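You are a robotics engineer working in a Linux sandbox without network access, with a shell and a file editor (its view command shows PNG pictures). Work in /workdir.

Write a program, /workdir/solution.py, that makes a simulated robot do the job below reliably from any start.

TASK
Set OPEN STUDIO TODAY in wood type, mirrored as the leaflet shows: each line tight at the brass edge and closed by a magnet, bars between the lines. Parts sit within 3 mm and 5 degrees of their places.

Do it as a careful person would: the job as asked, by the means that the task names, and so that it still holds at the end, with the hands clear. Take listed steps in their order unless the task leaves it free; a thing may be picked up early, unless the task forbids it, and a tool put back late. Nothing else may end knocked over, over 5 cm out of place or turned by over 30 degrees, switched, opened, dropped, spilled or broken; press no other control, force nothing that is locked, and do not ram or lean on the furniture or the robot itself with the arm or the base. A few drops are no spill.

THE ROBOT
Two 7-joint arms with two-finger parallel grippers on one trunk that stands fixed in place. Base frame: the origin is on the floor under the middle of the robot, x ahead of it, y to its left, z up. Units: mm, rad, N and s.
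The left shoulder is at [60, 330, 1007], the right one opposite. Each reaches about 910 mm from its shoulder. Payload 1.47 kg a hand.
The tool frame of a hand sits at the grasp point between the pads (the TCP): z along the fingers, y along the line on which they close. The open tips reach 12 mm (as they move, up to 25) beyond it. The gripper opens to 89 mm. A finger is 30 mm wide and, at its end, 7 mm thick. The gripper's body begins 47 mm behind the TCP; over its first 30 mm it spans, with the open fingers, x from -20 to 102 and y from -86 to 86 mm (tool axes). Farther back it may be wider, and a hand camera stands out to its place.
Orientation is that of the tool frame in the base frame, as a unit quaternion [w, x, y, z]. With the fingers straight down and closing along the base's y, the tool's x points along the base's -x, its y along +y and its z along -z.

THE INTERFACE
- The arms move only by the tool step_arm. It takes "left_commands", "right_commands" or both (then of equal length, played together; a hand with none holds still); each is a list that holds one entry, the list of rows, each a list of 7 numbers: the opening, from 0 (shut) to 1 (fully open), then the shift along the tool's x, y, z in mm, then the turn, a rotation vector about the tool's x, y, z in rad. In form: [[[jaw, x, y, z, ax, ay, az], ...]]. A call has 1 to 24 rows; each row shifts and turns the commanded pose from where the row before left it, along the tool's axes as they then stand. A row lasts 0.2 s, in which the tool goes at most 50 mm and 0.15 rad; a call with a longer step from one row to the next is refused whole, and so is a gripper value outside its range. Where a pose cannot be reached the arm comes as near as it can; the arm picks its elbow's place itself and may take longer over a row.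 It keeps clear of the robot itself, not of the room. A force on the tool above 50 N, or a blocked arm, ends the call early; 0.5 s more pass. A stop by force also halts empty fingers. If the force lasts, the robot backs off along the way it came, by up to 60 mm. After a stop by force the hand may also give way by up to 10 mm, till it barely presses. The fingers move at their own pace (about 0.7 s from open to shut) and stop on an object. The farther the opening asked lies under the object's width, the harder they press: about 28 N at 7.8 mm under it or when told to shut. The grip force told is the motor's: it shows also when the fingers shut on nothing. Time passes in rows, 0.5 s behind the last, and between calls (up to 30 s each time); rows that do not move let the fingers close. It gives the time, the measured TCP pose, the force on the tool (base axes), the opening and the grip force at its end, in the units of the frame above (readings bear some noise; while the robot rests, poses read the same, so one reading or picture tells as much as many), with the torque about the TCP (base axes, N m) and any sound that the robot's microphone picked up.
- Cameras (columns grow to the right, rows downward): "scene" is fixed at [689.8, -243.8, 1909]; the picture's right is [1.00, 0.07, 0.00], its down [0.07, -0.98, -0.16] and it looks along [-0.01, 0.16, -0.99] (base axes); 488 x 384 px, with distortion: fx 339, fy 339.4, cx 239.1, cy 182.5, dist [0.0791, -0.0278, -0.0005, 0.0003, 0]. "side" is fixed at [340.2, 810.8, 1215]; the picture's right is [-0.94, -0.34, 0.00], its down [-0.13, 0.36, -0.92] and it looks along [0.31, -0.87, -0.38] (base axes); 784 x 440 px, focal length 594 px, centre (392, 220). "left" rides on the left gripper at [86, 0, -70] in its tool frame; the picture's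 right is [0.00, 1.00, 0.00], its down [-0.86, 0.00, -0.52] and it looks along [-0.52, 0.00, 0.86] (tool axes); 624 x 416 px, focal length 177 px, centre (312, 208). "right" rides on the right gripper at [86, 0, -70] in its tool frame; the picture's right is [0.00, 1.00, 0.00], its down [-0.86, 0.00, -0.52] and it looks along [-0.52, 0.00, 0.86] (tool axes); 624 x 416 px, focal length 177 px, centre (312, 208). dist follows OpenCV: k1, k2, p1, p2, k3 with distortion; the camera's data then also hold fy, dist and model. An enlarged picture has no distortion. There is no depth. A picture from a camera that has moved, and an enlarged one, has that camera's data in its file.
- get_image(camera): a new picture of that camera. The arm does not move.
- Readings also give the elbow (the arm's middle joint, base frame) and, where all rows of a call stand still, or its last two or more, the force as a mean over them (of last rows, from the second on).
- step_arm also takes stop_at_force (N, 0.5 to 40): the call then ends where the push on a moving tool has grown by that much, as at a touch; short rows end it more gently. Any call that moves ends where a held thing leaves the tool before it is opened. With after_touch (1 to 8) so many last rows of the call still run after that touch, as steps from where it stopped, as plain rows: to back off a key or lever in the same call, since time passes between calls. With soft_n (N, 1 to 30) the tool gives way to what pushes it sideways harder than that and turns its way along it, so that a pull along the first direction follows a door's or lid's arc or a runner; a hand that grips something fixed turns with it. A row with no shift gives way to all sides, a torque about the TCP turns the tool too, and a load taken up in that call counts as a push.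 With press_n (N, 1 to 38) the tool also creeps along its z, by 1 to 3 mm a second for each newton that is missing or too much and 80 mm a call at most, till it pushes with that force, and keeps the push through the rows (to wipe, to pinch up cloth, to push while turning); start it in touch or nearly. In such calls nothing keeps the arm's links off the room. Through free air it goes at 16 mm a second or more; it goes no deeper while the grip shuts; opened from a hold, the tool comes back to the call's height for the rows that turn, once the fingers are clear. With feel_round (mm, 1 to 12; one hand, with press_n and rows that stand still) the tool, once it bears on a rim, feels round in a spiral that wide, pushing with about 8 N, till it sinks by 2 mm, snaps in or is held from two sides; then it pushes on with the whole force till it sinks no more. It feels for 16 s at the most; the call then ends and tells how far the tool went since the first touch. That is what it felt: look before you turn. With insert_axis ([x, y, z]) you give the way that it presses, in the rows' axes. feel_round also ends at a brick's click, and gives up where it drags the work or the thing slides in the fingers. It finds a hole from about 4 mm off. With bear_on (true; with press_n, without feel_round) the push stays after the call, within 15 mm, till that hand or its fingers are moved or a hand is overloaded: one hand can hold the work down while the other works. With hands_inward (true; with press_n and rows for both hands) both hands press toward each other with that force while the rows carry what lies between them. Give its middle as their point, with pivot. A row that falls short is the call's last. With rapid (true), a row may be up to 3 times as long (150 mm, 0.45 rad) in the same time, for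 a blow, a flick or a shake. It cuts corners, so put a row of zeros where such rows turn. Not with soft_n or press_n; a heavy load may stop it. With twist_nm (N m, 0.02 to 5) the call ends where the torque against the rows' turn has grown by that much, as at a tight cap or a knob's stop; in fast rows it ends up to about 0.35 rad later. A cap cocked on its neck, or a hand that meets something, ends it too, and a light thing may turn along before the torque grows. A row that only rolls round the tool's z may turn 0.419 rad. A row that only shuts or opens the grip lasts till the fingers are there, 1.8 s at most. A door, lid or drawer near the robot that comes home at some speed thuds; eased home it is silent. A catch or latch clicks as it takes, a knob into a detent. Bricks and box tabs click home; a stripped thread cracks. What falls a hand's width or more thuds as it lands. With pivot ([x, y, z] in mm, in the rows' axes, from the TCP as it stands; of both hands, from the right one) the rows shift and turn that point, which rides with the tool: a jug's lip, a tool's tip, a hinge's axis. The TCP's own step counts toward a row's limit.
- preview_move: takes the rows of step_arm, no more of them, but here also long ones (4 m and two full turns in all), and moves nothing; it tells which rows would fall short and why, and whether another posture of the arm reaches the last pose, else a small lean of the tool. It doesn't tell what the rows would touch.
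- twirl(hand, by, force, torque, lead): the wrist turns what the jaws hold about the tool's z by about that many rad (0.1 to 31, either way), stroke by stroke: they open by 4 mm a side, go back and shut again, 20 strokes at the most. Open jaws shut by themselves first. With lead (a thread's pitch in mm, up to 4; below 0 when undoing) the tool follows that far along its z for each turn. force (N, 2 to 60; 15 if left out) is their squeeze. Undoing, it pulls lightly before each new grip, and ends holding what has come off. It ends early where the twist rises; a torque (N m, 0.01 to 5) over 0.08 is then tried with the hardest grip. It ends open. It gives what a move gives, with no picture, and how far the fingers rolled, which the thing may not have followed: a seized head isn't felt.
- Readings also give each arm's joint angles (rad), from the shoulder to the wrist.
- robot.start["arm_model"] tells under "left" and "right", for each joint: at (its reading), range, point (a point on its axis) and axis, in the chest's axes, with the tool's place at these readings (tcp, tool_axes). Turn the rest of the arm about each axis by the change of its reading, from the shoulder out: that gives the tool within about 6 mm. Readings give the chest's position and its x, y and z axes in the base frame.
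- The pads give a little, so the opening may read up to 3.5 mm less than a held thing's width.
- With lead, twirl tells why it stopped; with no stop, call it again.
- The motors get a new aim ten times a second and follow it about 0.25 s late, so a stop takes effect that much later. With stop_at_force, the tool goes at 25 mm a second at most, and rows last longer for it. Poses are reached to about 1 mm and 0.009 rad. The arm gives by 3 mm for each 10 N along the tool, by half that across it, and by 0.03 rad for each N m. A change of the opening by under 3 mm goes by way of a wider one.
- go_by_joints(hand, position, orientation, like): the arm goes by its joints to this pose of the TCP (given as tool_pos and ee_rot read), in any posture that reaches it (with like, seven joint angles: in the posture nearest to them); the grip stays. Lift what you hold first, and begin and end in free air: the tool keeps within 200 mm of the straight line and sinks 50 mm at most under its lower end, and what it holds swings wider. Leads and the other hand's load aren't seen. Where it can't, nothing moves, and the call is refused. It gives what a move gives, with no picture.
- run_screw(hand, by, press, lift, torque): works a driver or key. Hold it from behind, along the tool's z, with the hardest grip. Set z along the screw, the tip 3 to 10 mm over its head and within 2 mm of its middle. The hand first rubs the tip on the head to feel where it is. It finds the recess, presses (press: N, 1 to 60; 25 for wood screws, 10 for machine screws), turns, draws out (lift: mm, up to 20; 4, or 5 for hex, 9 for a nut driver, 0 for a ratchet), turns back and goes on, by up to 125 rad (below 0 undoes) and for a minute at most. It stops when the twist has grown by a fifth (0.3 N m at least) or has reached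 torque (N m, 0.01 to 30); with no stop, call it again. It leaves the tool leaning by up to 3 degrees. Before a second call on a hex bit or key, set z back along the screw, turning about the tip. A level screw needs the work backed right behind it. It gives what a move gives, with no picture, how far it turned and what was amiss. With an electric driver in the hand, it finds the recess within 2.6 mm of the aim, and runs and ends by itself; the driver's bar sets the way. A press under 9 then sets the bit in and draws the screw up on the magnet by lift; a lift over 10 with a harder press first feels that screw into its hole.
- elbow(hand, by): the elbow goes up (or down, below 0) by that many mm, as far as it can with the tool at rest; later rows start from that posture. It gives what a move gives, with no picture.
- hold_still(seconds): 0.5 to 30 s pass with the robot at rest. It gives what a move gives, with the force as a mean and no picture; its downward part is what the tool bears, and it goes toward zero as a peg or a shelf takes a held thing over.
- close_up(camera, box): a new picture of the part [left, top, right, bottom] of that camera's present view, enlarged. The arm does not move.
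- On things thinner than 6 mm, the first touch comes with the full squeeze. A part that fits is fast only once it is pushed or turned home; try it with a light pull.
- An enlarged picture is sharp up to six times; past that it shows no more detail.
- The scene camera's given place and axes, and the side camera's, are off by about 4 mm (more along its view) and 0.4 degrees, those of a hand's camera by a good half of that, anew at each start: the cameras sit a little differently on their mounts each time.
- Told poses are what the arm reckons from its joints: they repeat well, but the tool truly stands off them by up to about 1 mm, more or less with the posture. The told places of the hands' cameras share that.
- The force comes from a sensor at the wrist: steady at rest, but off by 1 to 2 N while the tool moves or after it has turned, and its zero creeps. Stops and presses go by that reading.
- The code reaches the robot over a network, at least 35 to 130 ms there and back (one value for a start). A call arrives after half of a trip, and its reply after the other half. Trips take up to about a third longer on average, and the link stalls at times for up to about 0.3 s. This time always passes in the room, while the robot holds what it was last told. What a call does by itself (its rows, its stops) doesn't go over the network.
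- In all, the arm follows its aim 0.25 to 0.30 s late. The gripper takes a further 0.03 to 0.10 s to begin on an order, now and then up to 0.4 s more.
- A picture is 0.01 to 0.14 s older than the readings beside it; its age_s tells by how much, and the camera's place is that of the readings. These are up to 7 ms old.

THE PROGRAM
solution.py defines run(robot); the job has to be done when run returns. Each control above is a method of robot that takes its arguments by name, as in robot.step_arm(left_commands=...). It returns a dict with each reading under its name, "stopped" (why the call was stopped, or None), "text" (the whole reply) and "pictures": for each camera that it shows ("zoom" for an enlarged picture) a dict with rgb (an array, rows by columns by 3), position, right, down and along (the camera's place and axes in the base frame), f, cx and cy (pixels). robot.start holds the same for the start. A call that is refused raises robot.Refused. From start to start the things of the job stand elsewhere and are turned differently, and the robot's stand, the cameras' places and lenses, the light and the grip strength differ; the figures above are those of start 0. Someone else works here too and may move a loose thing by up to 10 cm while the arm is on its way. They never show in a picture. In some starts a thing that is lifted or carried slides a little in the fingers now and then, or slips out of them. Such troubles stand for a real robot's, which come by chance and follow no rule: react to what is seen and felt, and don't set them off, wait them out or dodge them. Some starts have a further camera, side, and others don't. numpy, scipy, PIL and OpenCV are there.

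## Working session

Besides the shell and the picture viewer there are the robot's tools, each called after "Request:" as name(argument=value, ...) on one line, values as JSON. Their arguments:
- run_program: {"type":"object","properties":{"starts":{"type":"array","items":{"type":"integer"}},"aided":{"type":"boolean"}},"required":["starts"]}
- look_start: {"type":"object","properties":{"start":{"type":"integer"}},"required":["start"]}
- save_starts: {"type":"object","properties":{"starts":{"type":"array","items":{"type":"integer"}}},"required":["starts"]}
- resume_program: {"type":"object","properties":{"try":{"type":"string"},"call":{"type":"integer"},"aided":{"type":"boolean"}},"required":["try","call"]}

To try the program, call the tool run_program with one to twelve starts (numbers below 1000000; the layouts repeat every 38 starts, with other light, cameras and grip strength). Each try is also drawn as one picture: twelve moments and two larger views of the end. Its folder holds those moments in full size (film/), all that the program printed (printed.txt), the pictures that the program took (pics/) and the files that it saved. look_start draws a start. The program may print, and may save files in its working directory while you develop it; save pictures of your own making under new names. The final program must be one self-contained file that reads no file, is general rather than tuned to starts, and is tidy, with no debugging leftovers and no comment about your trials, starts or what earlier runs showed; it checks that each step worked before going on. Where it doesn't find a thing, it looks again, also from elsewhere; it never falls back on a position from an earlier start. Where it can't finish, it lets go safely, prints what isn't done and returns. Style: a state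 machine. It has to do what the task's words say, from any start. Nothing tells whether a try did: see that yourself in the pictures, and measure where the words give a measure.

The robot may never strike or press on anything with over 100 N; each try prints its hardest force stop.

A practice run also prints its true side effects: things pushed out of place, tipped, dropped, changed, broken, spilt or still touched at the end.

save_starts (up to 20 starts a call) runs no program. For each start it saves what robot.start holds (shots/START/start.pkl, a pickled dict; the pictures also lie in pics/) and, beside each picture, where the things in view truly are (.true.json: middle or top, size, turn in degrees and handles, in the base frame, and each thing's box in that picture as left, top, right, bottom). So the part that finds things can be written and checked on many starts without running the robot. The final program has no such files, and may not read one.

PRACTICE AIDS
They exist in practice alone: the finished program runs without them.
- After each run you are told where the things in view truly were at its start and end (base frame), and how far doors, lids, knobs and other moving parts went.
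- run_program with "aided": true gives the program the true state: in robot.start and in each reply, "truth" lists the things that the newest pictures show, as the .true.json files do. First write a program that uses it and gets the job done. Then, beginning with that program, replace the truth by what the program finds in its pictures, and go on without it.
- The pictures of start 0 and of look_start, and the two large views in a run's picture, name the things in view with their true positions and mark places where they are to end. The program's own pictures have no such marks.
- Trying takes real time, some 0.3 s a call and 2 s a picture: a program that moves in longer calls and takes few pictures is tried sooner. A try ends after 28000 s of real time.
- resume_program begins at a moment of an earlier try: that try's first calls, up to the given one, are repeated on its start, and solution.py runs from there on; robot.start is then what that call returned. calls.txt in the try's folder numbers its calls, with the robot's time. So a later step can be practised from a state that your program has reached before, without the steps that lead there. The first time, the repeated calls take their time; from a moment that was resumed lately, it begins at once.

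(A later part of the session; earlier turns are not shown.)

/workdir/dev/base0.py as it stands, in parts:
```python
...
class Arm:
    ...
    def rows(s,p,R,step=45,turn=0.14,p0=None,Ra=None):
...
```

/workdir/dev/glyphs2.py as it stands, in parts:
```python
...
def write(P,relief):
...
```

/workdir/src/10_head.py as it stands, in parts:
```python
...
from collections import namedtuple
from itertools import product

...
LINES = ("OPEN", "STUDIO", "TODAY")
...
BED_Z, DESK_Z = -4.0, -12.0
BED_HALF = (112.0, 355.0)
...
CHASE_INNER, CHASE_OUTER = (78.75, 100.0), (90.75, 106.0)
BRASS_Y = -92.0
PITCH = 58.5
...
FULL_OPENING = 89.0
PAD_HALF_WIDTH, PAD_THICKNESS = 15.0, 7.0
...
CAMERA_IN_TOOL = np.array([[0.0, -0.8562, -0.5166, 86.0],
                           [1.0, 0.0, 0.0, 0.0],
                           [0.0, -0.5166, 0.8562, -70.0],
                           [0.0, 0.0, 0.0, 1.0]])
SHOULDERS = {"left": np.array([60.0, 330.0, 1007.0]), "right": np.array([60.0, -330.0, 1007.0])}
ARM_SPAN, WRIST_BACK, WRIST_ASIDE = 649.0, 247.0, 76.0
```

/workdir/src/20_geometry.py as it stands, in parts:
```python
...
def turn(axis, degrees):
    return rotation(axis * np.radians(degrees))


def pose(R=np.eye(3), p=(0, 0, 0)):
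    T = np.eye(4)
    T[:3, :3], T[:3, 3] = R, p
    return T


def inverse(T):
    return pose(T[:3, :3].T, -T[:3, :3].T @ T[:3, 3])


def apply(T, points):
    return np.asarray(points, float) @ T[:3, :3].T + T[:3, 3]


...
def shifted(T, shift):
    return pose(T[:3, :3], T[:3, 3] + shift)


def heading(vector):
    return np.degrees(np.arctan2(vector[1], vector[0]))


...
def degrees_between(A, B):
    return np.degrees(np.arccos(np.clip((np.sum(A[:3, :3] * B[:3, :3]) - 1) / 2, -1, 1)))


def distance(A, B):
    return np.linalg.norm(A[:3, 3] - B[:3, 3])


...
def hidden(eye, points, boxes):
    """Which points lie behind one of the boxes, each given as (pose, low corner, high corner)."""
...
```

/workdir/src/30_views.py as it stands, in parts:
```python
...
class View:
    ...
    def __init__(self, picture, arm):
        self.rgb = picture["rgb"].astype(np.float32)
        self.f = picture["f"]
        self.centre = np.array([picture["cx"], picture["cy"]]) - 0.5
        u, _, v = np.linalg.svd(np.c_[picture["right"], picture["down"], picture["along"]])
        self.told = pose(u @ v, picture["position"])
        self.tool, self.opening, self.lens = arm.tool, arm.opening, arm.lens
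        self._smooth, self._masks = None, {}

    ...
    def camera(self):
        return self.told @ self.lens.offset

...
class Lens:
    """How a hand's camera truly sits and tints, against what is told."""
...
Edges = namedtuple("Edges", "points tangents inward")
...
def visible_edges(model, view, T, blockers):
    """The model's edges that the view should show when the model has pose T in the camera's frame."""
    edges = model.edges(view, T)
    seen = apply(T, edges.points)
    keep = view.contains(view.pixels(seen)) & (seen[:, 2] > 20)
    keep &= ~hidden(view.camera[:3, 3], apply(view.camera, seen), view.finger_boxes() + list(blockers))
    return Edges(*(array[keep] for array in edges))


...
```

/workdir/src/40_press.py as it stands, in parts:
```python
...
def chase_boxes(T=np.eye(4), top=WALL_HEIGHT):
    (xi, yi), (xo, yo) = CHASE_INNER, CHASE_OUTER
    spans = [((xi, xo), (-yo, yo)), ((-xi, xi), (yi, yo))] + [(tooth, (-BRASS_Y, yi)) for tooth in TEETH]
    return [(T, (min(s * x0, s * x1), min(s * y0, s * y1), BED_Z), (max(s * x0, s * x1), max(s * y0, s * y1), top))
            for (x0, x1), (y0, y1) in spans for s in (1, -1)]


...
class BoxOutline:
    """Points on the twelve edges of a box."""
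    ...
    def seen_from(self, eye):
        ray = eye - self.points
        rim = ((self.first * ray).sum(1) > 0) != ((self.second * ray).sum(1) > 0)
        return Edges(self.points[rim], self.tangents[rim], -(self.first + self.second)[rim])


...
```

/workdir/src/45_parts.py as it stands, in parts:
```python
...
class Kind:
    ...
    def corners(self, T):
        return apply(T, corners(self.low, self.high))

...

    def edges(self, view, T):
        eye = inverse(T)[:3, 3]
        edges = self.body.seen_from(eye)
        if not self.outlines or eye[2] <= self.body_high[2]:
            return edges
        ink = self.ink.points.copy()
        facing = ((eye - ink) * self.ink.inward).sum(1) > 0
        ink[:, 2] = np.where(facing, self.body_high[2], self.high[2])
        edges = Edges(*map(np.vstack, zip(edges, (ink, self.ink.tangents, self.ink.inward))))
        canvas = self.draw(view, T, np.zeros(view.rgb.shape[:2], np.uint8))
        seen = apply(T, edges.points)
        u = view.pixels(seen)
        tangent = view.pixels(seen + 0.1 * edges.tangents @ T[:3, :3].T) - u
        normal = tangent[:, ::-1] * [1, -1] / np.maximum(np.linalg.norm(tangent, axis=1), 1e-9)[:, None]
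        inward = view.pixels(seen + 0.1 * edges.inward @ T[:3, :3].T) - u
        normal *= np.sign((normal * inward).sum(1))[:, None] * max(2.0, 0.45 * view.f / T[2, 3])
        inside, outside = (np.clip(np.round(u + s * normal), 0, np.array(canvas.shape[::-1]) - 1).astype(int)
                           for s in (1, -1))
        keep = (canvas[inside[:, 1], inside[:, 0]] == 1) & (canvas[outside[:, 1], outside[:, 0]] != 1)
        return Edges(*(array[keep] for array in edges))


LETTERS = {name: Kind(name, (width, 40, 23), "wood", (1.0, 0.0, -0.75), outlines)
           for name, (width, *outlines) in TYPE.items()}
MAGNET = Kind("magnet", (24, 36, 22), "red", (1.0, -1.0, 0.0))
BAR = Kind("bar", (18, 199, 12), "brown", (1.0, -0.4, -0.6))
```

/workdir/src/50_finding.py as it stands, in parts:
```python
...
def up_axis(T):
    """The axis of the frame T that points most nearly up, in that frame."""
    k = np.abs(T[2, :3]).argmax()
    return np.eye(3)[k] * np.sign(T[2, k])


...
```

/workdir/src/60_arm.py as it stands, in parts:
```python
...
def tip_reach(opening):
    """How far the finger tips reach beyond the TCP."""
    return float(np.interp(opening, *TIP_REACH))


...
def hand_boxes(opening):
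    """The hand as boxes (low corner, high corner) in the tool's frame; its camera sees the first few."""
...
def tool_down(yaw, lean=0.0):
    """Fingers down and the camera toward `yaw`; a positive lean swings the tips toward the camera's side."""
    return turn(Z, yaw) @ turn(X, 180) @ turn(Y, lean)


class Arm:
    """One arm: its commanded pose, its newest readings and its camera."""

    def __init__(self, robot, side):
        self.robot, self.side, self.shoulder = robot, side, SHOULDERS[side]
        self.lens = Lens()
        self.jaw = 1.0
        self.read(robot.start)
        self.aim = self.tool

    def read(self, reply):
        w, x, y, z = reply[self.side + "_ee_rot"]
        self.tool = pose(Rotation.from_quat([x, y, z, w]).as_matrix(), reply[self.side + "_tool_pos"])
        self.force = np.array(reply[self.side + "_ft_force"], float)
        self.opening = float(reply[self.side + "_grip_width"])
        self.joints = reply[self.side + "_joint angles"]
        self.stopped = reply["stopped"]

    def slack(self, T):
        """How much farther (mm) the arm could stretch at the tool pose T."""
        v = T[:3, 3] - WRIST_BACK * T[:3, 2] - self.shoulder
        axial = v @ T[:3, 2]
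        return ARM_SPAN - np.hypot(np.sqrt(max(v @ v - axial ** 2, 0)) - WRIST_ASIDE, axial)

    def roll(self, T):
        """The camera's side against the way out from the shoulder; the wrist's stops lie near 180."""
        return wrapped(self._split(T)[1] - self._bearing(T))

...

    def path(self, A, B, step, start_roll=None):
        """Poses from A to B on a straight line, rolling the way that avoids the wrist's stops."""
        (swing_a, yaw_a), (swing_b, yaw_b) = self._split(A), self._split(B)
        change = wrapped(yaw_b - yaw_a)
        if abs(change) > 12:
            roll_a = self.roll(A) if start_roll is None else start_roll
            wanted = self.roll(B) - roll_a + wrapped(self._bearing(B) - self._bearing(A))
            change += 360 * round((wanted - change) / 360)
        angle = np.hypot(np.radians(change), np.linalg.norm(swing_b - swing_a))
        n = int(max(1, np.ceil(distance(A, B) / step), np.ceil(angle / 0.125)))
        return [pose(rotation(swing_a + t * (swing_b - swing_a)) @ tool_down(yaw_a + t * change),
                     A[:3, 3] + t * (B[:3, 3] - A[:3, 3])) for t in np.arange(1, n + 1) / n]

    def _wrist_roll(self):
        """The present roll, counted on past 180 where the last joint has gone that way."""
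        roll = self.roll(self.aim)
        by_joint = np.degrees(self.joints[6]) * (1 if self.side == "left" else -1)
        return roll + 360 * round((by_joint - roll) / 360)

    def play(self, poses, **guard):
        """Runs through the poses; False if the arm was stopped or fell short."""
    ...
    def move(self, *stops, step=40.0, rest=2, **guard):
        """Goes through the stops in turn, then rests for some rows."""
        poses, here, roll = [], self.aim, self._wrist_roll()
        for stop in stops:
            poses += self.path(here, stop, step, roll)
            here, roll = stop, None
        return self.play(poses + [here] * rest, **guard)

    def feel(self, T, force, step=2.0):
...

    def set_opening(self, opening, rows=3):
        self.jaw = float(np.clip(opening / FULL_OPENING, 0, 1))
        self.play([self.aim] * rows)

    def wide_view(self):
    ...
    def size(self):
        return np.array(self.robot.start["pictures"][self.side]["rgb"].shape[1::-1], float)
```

```bash
cd /workdir && python - <<'E'
s=open('src/60_arm.py').read()
s=s.replace('''    """One arm: its commanded pose, its newest readings and its camera."""

    def __init__(self, robot, side):
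        self.robot, self.side, self.shoulder = robot, side, SHOULDERS[side]
        self.lens = Lens()
        self.jaw = 1.0
        self.read(robot.start)
        self.aim = self.tool

    def read(self, reply):
        w, x, y, z = reply[self.side + "_ee_rot"]
        self.tool = pose(Rotation.from_quat([x, y, z, w]).as_matrix(), reply[self.side + "_tool_pos"])
        self.force = np.array(reply[self.side + "_ft_force"], float)
''','''    """One arm: its commanded pose, its newest readings and its camera, in the press's frame once that is known."""

    def __init__(self, robot, side):
        self.robot, self.side = robot, side
        self.base = np.eye(4)
        self.lens = Lens()
        self.jaw = 1.0
        self.read(robot.start)
        self.aim = self.tool

    def adopt(self, T):
        """Reckons all poses in the frame T from now on."""
        self.base, self.aim, self.tool = (inverse(T) @ old for old in (self.base, self.aim, self.tool))

    @property
    def shoulder(self):
        return apply(self.base, SHOULDERS[self.side])

    @property
    def rest_pose(self):
        outward = np.sign(SHOULDERS[self.side][1])
        return self.base @ pose(tool_down(70 * outward), SHOULDERS[self.side] + [290, 170 * outward, 30])

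    def read(self, reply):
        w, x, y, z = reply[self.side + "_ee_rot"]
        self.tool = self.base @ pose(Rotation.from_quat([x, y, z, w]).as_matrix(), reply[self.side + "_tool_pos"])
        self.force = self.base[:3, :3] @ reply[self.side + "_ft_force"]
''')
s=s.replace('''    def roll(self, T):''','''    def strain(self, T):
        """How awkward the tool pose T is for the arm: 0 if it is easy, infinite if it is out of reach."""
        wrist = apply(inverse(self.base), T[:3, 3] - WRIST_BACK * T[:3, 2])
        spare = np.array([self.slack(T) - 6, np.hypot(*(wrist - SHOULDERS[self.side])[:2]) - 195,
                          wrist[0] - 170, 166 - abs(self.roll(T))])
        across = max(0.0, -wrist[1] * np.sign(SHOULDERS[self.side][1])) / max(wrist[0], 1.0)
        return np.inf if spare.min() < 0 else np.maximum(1 - spare / 25, 0).sum() + 4 * across ** 2

    def roll(self, T):''')
s=s.replace('''        """Goes through the stops in turn, then rests for some rows."""
        poses, here, roll = [], self.aim, self._wrist_roll()
        for stop in stops:
            poses += self.path(here, stop, step, roll)
            here, roll = stop, None
        return self.play(poses + [here] * rest, **guard)
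''','''        """Goes through the stops in turn, with a row's pause between them, then rests for some rows."""
        poses, here = [], self.aim
        for stop in stops:
            if distance(here, stop) > 0.01 or degrees_between(here, stop) > 0.01:
                poses += self.path(here, stop, step) + [stop]
                here = stop
        return self.play(poses[:-1] + [here] * rest, **guard)
''')
s=s.replace("def path(self, A, B, step, start_roll=None):","def path(self, A, B, step):")
s=s.replace('''            roll_a = self.roll(A) if start_roll is None else start_roll
''','''            roll_a = self.roll(A) if degrees_between(A, self.aim) > 1 else self._wrist_roll()
''')
s=s.replace('''    def set_opening(self, opening, rows=3):
        self.jaw = float(np.clip(opening / FULL_OPENING, 0, 1))
        self.play([self.aim] * rows)
''','''    def open_on_the_way(self, opening):
        self.jaw = float(np.clip(opening / FULL_OPENING, 0, 1))

    def set_opening(self, opening):
        self.open_on_the_way(opening)
        self.play([self.aim] * 3)
''')
open('src/60_arm.py','w').write(s)
s=open('src/30_views.py').read()
s=s.replace('''self.told = pose(u @ v, picture["position"])''','''self.told = arm.base @ pose(u @ v, picture["position"])''')
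s=s.replace("    edges = model.edges(view, T)\n","    edges = model.edges(view, T, blockers)\n")
open('src/30_views.py','w').write(s)
s=open('src/40_press.py').read()
s=s.replace("def edges(self, view, T):","def edges(self, view, T, _):")
open('src/40_press.py','w').write(s)
s=open('src/45_parts.py').read()
s=s.replace('''    def edges(self, view, T):
        eye = inverse(T)[:3, 3]
        edges = self.body.seen_from(eye)
''','''    def edges(self, view, T, others):
        """The edges that show at pose T in the camera's frame; wood has no outline against other wood."""
        eye = inverse(T)[:3, 3]
        edges = self.body.seen_from(eye)
        if self.material != "red":
            beyond = apply(view.camera @ T, eye + 1.4 * (edges.points - edges.inward - eye))
            distinct = ~hidden(view.camera[:3, 3], beyond, others)
            edges = Edges(*(array[distinct] for array in edges))
''')
open('src/45_parts.py','w').write(s)
E
cat > src/70_planning.py <<'E'


# --------------------------------------------------------------------------- planning

class Slot:
    """The place of one part in the chase; line is None for a bar."""

    def __init__(self, kind, x, y, line):
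        self.kind, self.line = kind, line
        self.T = pose(turn(Z, 0 if line is None else -90), (x, y, kind.high[2]))
        self.poses = [self.T, self.T @ pose(turn(Z, 180))] if kind.reversible else [self.T]

    def offset(self, part):
        return part.place - self.T[:3, 3]

    def holds(self, part):
        """Whether the part sits here. A letter may still stand off the brass: the magnet pushes it tight."""
        dx, dy, dz = self.offset(part)
        loose = 12.0 if self.kind.outlines else 1.6
        return (part.kind is self.kind and abs(dx) < 2.3 and -2.5 < dy < loose and abs(dz) < 1.8
                and min(degrees_between(part.T, T) for T in self.poses) < (1.2 if self.line is None else 3.5))

    def __str__(self):
        return "a bar" if self.line is None else "the {} of {}".format(self.kind.name, LINES[self.line])


def leaflet_order():
    """The slots in the order of the leaflet: the bars, then each line from the brass on, closed by its magnet."""
    slots = [Slot(BAR, x, 0.0, None) for x in (PITCH / 2, -PITCH / 2)]
    for line, word in enumerate(LINES):
        y = BRASS_Y
        for kind in [LETTERS[letter] for letter in word] + [MAGNET]:
            slots.append(Slot(kind, PITCH * (1 - line), y + kind.high[0], line))
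            y += kind.size[0]
    return slots


def channel_of(kind, T):
    """The line in whose channel a letter or magnet at T stands, or None."""
    line = round(1 - T[0, 3] / PITCH)
    inside = 0 <= line < len(LINES) and abs(T[0, 3] - PITCH * (1 - line)) < 4 and abs(T[1, 3]) < -BRASS_Y
    square = T[2, 2] > 0.99 and abs(T[0, 1]) > 0.97
    return line if inside and square and kind is not BAR and T[2, 3] < kind.high[2] + 8 else None


@lru_cache(None)
def hand_points(opening):
    """Points on the hand's edges; all but the fingers are taken as a little larger than they are."""
    points = []
    for low, high in hand_boxes(opening):
        swell, spacing = (0, 4) if high[2] > 0 else (4, 12)
        outline = BoxOutline(np.subtract(low, swell), np.add(high, swell), spacing)
        points += [outline.points, outline.corners]
    return np.vstack(points)


class Terrain:
    """How high things stand on and round the press, in cells of 1 mm."""

    CORNER, SHAPE = np.array([-260, -700]), np.array([760, 1400])

    def __init__(self, boxes):
        heights = np.full(self.SHAPE, DESK_Z, np.float32)
        bed = (np.eye(4), (-BED_HALF[0], -BED_HALF[1], DESK_Z), (*BED_HALF, BED_Z))
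        floor = (np.eye(4), (-CHASE_OUTER[0], -CHASE_OUTER[1], BED_Z), (*CHASE_OUTER, 0))
        solids = [apply(T, corners(low, high)) for T, low, high in [bed, floor] + chase_boxes() + boxes]
        for points in sorted(solids, key=lambda points: points[:, 2].max()):
            cells = np.round(points[:, :2] - self.CORNER).astype(np.int32)[:, ::-1].copy()
            cv2.fillConvexPoly(heights, cv2.convexHull(cells), float(points[:, 2].max()))
        self.widened = {0: heights}

    def headroom(self, points, margin):
        """How far the points stay above all that lies within a margin of them."""
        if margin not in self.widened:
            disc = cv2.getStructuringElement(cv2.MORPH_ELLIPSE, (2 * margin + 1,) * 2)
            self.widened[margin] = cv2.dilate(self.widened[0], disc)
        i, j = np.clip(np.round(points[:, :2] - self.CORNER), 0, self.SHAPE - 1).astype(int).T
        return float((points[:, 2] - self.widened[margin][i, j]).min())

    def admits(self, T, opening, margin, headroom=0.7):
        return self.headroom(apply(T, hand_points(round(opening))), margin) >= headroom

    def free_spots(self, count):
        """Spots on the bed with room round them, the roomiest and nearest to the chase first."""
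        room = cv2.distanceTransform(np.uint8(self.widened[0] <= BED_Z), cv2.DIST_L2, 5)
        grid = np.array(list(product(range(-80, 81, 10), range(-320, 321, 10))))
        room = room[tuple((grid - self.CORNER).T)]
        spots = []
        for k in np.argsort(np.abs(grid) @ [0.01, 0.03] - np.minimum(room, 46)):
            if room[k] > 30 and all(np.linalg.norm(grid[k] - spot) > 55 for spot in spots):
                spots.append(grid[k])
        return spots[:count]


Grip = namedtuple("Grip", "tool width cost")
Transfer = namedtuple("Transfer", "cost arm grip gap goal")
PAD = np.array(list(product(np.linspace(-PAD_HALF_WIDTH, PAD_HALF_WIDTH, 21), [0], np.linspace(-30, 0, 21))))
GAPS = ((7.0, 3, 0.0), (4.0, 2, 1.0), (2.5, 1, 3.0))
RELEASE_GAP = 2.5
BACK_OFF = pose(p=(0, 0, -25))


def grip_on(kind, up, closing, lean, height, lead=None, next_up=None):
    """The tool's pose in the frame of a part that is held across `closing`, the tips `height` over its base.

    The fingers stay behind the face `lead`, which is to meet a neighbour, and clear of the ground
    when the part is put down with next_up on top.
    """
    side = np.cross(closing, -up)
    R = np.c_[side, closing, -up] @ turn(Y, lean)
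    pad = PAD @ R.T
    tip = up * (height - kind.high @ np.abs(up) - (pad @ up).min())
    level = (pad + tip) @ up - kind.body_high @ np.abs(up)
    tip = tip - side * (pad[level < 0] @ side).mean()
    if lead is not None:
        tip = tip - lead * max(0.0, ((pad + tip)[level < 7] @ lead).max() + 2.0 - kind.high @ np.abs(lead))
    if next_up is not None:
        base = (corners(kind.low, kind.high) @ next_up).min()
        tip = tip + side / (side @ next_up) * max(0.0, base + 2.5 - ((pad + tip) @ next_up).min())
    width = float(kind.size @ np.abs(closing))
    return pose(R, tip - R[:, 2] * tip_reach(width - 2)), width


def grips(kind, start, goal):
    """The grips with which a part could be taken from the pose start to the pose goal."""
    up, next_up = up_axis(start), goal[2, :3]
    leads = [-np.round(T[1, :3]) for T in (start, goal) if channel_of(kind, T) is not None]
    if len(leads) == 2 and leads[0] @ leads[1] < 0:
        return
    for closing in np.vstack([np.eye(3), -np.eye(3)]):
        if closing @ up or abs(closing @ next_up) > 0.1 or kind.size @ np.abs(closing) > 60:
            continue
        if up @ next_up < 0.9:
            toward = np.sign(np.cross(closing, -up) @ next_up)
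            for lean in (20, 25, 30, 50, 55, 60):
                yield Grip(*grip_on(kind, up, closing, -toward * lean, 2.5, next_up=next_up), abs(lean - 40) / 10)
        elif leads:
            if not closing @ leads[0]:
                for lean, (height, cost) in product(range(-30, 31, 5), ((11.0, 0.0), (13.2, 1.0))):
                    yield Grip(*grip_on(kind, up, closing, lean, height, leads[0]), cost + (lean / 15) ** 2)
        else:
            top = kind.body_high @ np.abs(up) + kind.high @ np.abs(up)
            for lean, (share, cost) in product(range(-50, 51, 10), ((0.25, 0.0), (0.6, 1.0))):
                yield Grip(*grip_on(kind, up, closing, lean, share * top), cost + (lean / 25) ** 2)


class Planner:
    """Finds the easiest way to take one part somewhere, directly or by way of a free spot on the bed."""

    def __init__(self, arms, terrain, beside_lines, setbacks):
        self.arms, self.terrain, self.beside_lines, self.setbacks = arms, terrain, beside_lines, setbacks
        self._picks = {}

    def pick(self, kind, start, grip):
        """The widest gap between the fingers and the part that there is room for, and what it costs each arm."""
        tool = start @ grip.tool
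        key = tool.round(2).tobytes()
        if key not in self._picks:
            strains = [max(arm.strain(T) for T in (tool, shifted(tool @ BACK_OFF, 30 * Z)))
                       + self.setbacks.cost(arm, tool) for arm in self.arms]
            terrain, gaps = ((self.terrain, GAPS) if channel_of(kind, start) is None
                             else (self.beside_lines, ((RELEASE_GAP, 0, 0.0),)))
            fitting = ((gap, cost + np.array(strains)) for gap, margin, cost in gaps if min(strains) < np.inf
                       and all(terrain.admits(T, grip.width + 2 * g, margin)
                               for T, g in ((tool, gap), (tool, 0), (tool @ BACK_OFF, gap))))
            self._picks[key] = next(fitting, (0.0, np.full(len(self.arms), np.inf)))
        return self._picks[key]

    def can_release(self, kind, goal, grip):
        tool, opening = goal @ grip.tool, grip.width + 2 * RELEASE_GAP
        if channel_of(kind, goal) is not None:
            return self.beside_lines.admits(shifted(tool, 3 * Z), opening, 0)
        return self.terrain.admits(tool, opening + 3, 2) and self.terrain.headroom(
            apply(goal, kind.body.points) + Z, 0 if kind is BAR else 4) > (-np.inf if kind is BAR else 0)

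    def direct(self, kind, start, goals):
        """The cheapest single transfer from the start to one of the goals, or None."""
        best = None
        for goal in goals:
            for grip in sorted(grips(kind, start, goal), key=lambda grip: grip.cost):
                if best and grip.cost >= best.cost:
                    break
                gap, costs = self.pick(kind, start, grip)
                tool = goal @ grip.tool
                for arm, cost in zip(self.arms, costs + grip.cost):
                    if cost < (best.cost if best else np.inf):
                        cost += max(arm.strain(tool), arm.strain(shifted(tool, 45 * Z)))
                        if cost < (best.cost if best else np.inf) and self.can_release(kind, goal, grip):
                            best = Transfer(cost, arm, grip, gap, goal)
        return best

    def resting_poses(self, kind, attitude):
        """Poses on the free spots of the bed, in every direction."""
        for spot, yaw in product(self.terrain.free_spots(5), range(0, 360, 30)):
            R = turn(Z, yaw) @ attitude
            yield pose(R, (*spot, BED_Z + kind.high @ np.abs(R[2])))

    def aside(self, kind, start, then=None):
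        """The cheapest transfer to a free spot, with the cost then(pose) of going on from there counted in."""
        best = None
        for goal in self.resting_poses(kind, levelled_at_zero(start)):
            first = self.direct(kind, start, [goal])
            if first and (best is None or first.cost + DETOUR < best.cost):
                second = then(goal) if then else first._replace(cost=0.0)
                if second and (best is None or first.cost + DETOUR + second.cost < best.cost):
                    best = first._replace(cost=first.cost + DETOUR + second.cost)
        return best

    def to_slot(self, part, goals):
        """The next transfer on an upright part's way to its slot, or None."""
        best = self.direct(part.kind, part.T, goals)
        if best and best.cost < DETOUR + 1:
            return best
        detour = self.aside(part.kind, part.T, lambda T: self.direct(part.kind, T, goals))
        return cheapest([best, detour])

    def tip_up(self, kind, start):
        """A transfer that turns a fallen part by a quarter toward upright; the last degrees it falls by itself."""
        up = up_axis(start)
        next_up = Z if up[2] == 0 else X
        top = np.cos(np.radians(10)) * next_up + np.sin(np.radians(10)) * up
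        axis = np.cross(up, next_up)
        return self.direct(kind, start, self.resting_poses(kind, np.array([axis, np.cross(top, axis), top])))

    def to_upright(self, part):
        """The next transfer on a fallen part's way to standing upright, or None."""
        return self.tip_up(part.kind, part.T) or self.aside(part.kind, part.T, lambda T: self.tip_up(part.kind, T))


DETOUR = 4.0


def levelled_at_zero(T):
    """The orientation in which a part rests on the same face as at T, squared to the press."""
    up = up_axis(T)
    ahead = np.roll(np.abs(up), 1)
    return np.array([ahead, np.cross(up, ahead), up])


def cheapest(transfers):
    return min(filter(None, transfers), key=lambda transfer: transfer.cost, default=None)


class Setbacks:
    """The tool poses at which something went wrong; they and their like are chosen less readily."""

    def __init__(self):
        self.poses = []

    def add(self, arm, tool):
        self.poses.append((arm, tool))

    def cost(self, arm, tool):
        return 3.0 * sum(other is arm and distance(T, tool) < 25 and degrees_between(T, tool) < 25
                         for other, T in self.poses)


SIGHT = np.array([-0.2, 0.0, 0.98])


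def lookouts(arm, terrain, spot, reach, leans=(0, 15, 30, 45, -15), rolls=(0, 45, -45, 90, -90, 135, -135)):
    """Tool poses from which the hand's camera has a spot in clear view, at the given reach."""
    for lean, roll in product(leans, rolls):
        R = tool_down(heading(spot - arm.shoulder) + roll, lean)
        T = pose(R, spot - R @ (CAMERA_IN_TOOL[:3, 3] + reach * SIGHT))
        if arm.strain(T) < 4 and terrain.admits(T, FULL_OPENING, 10, 15):
            yield T
E
sed -i 's/^from itertools import product/from functools import lru_cache\nfrom itertools import product/' src/10_head.py
```

```text
(no output)
```

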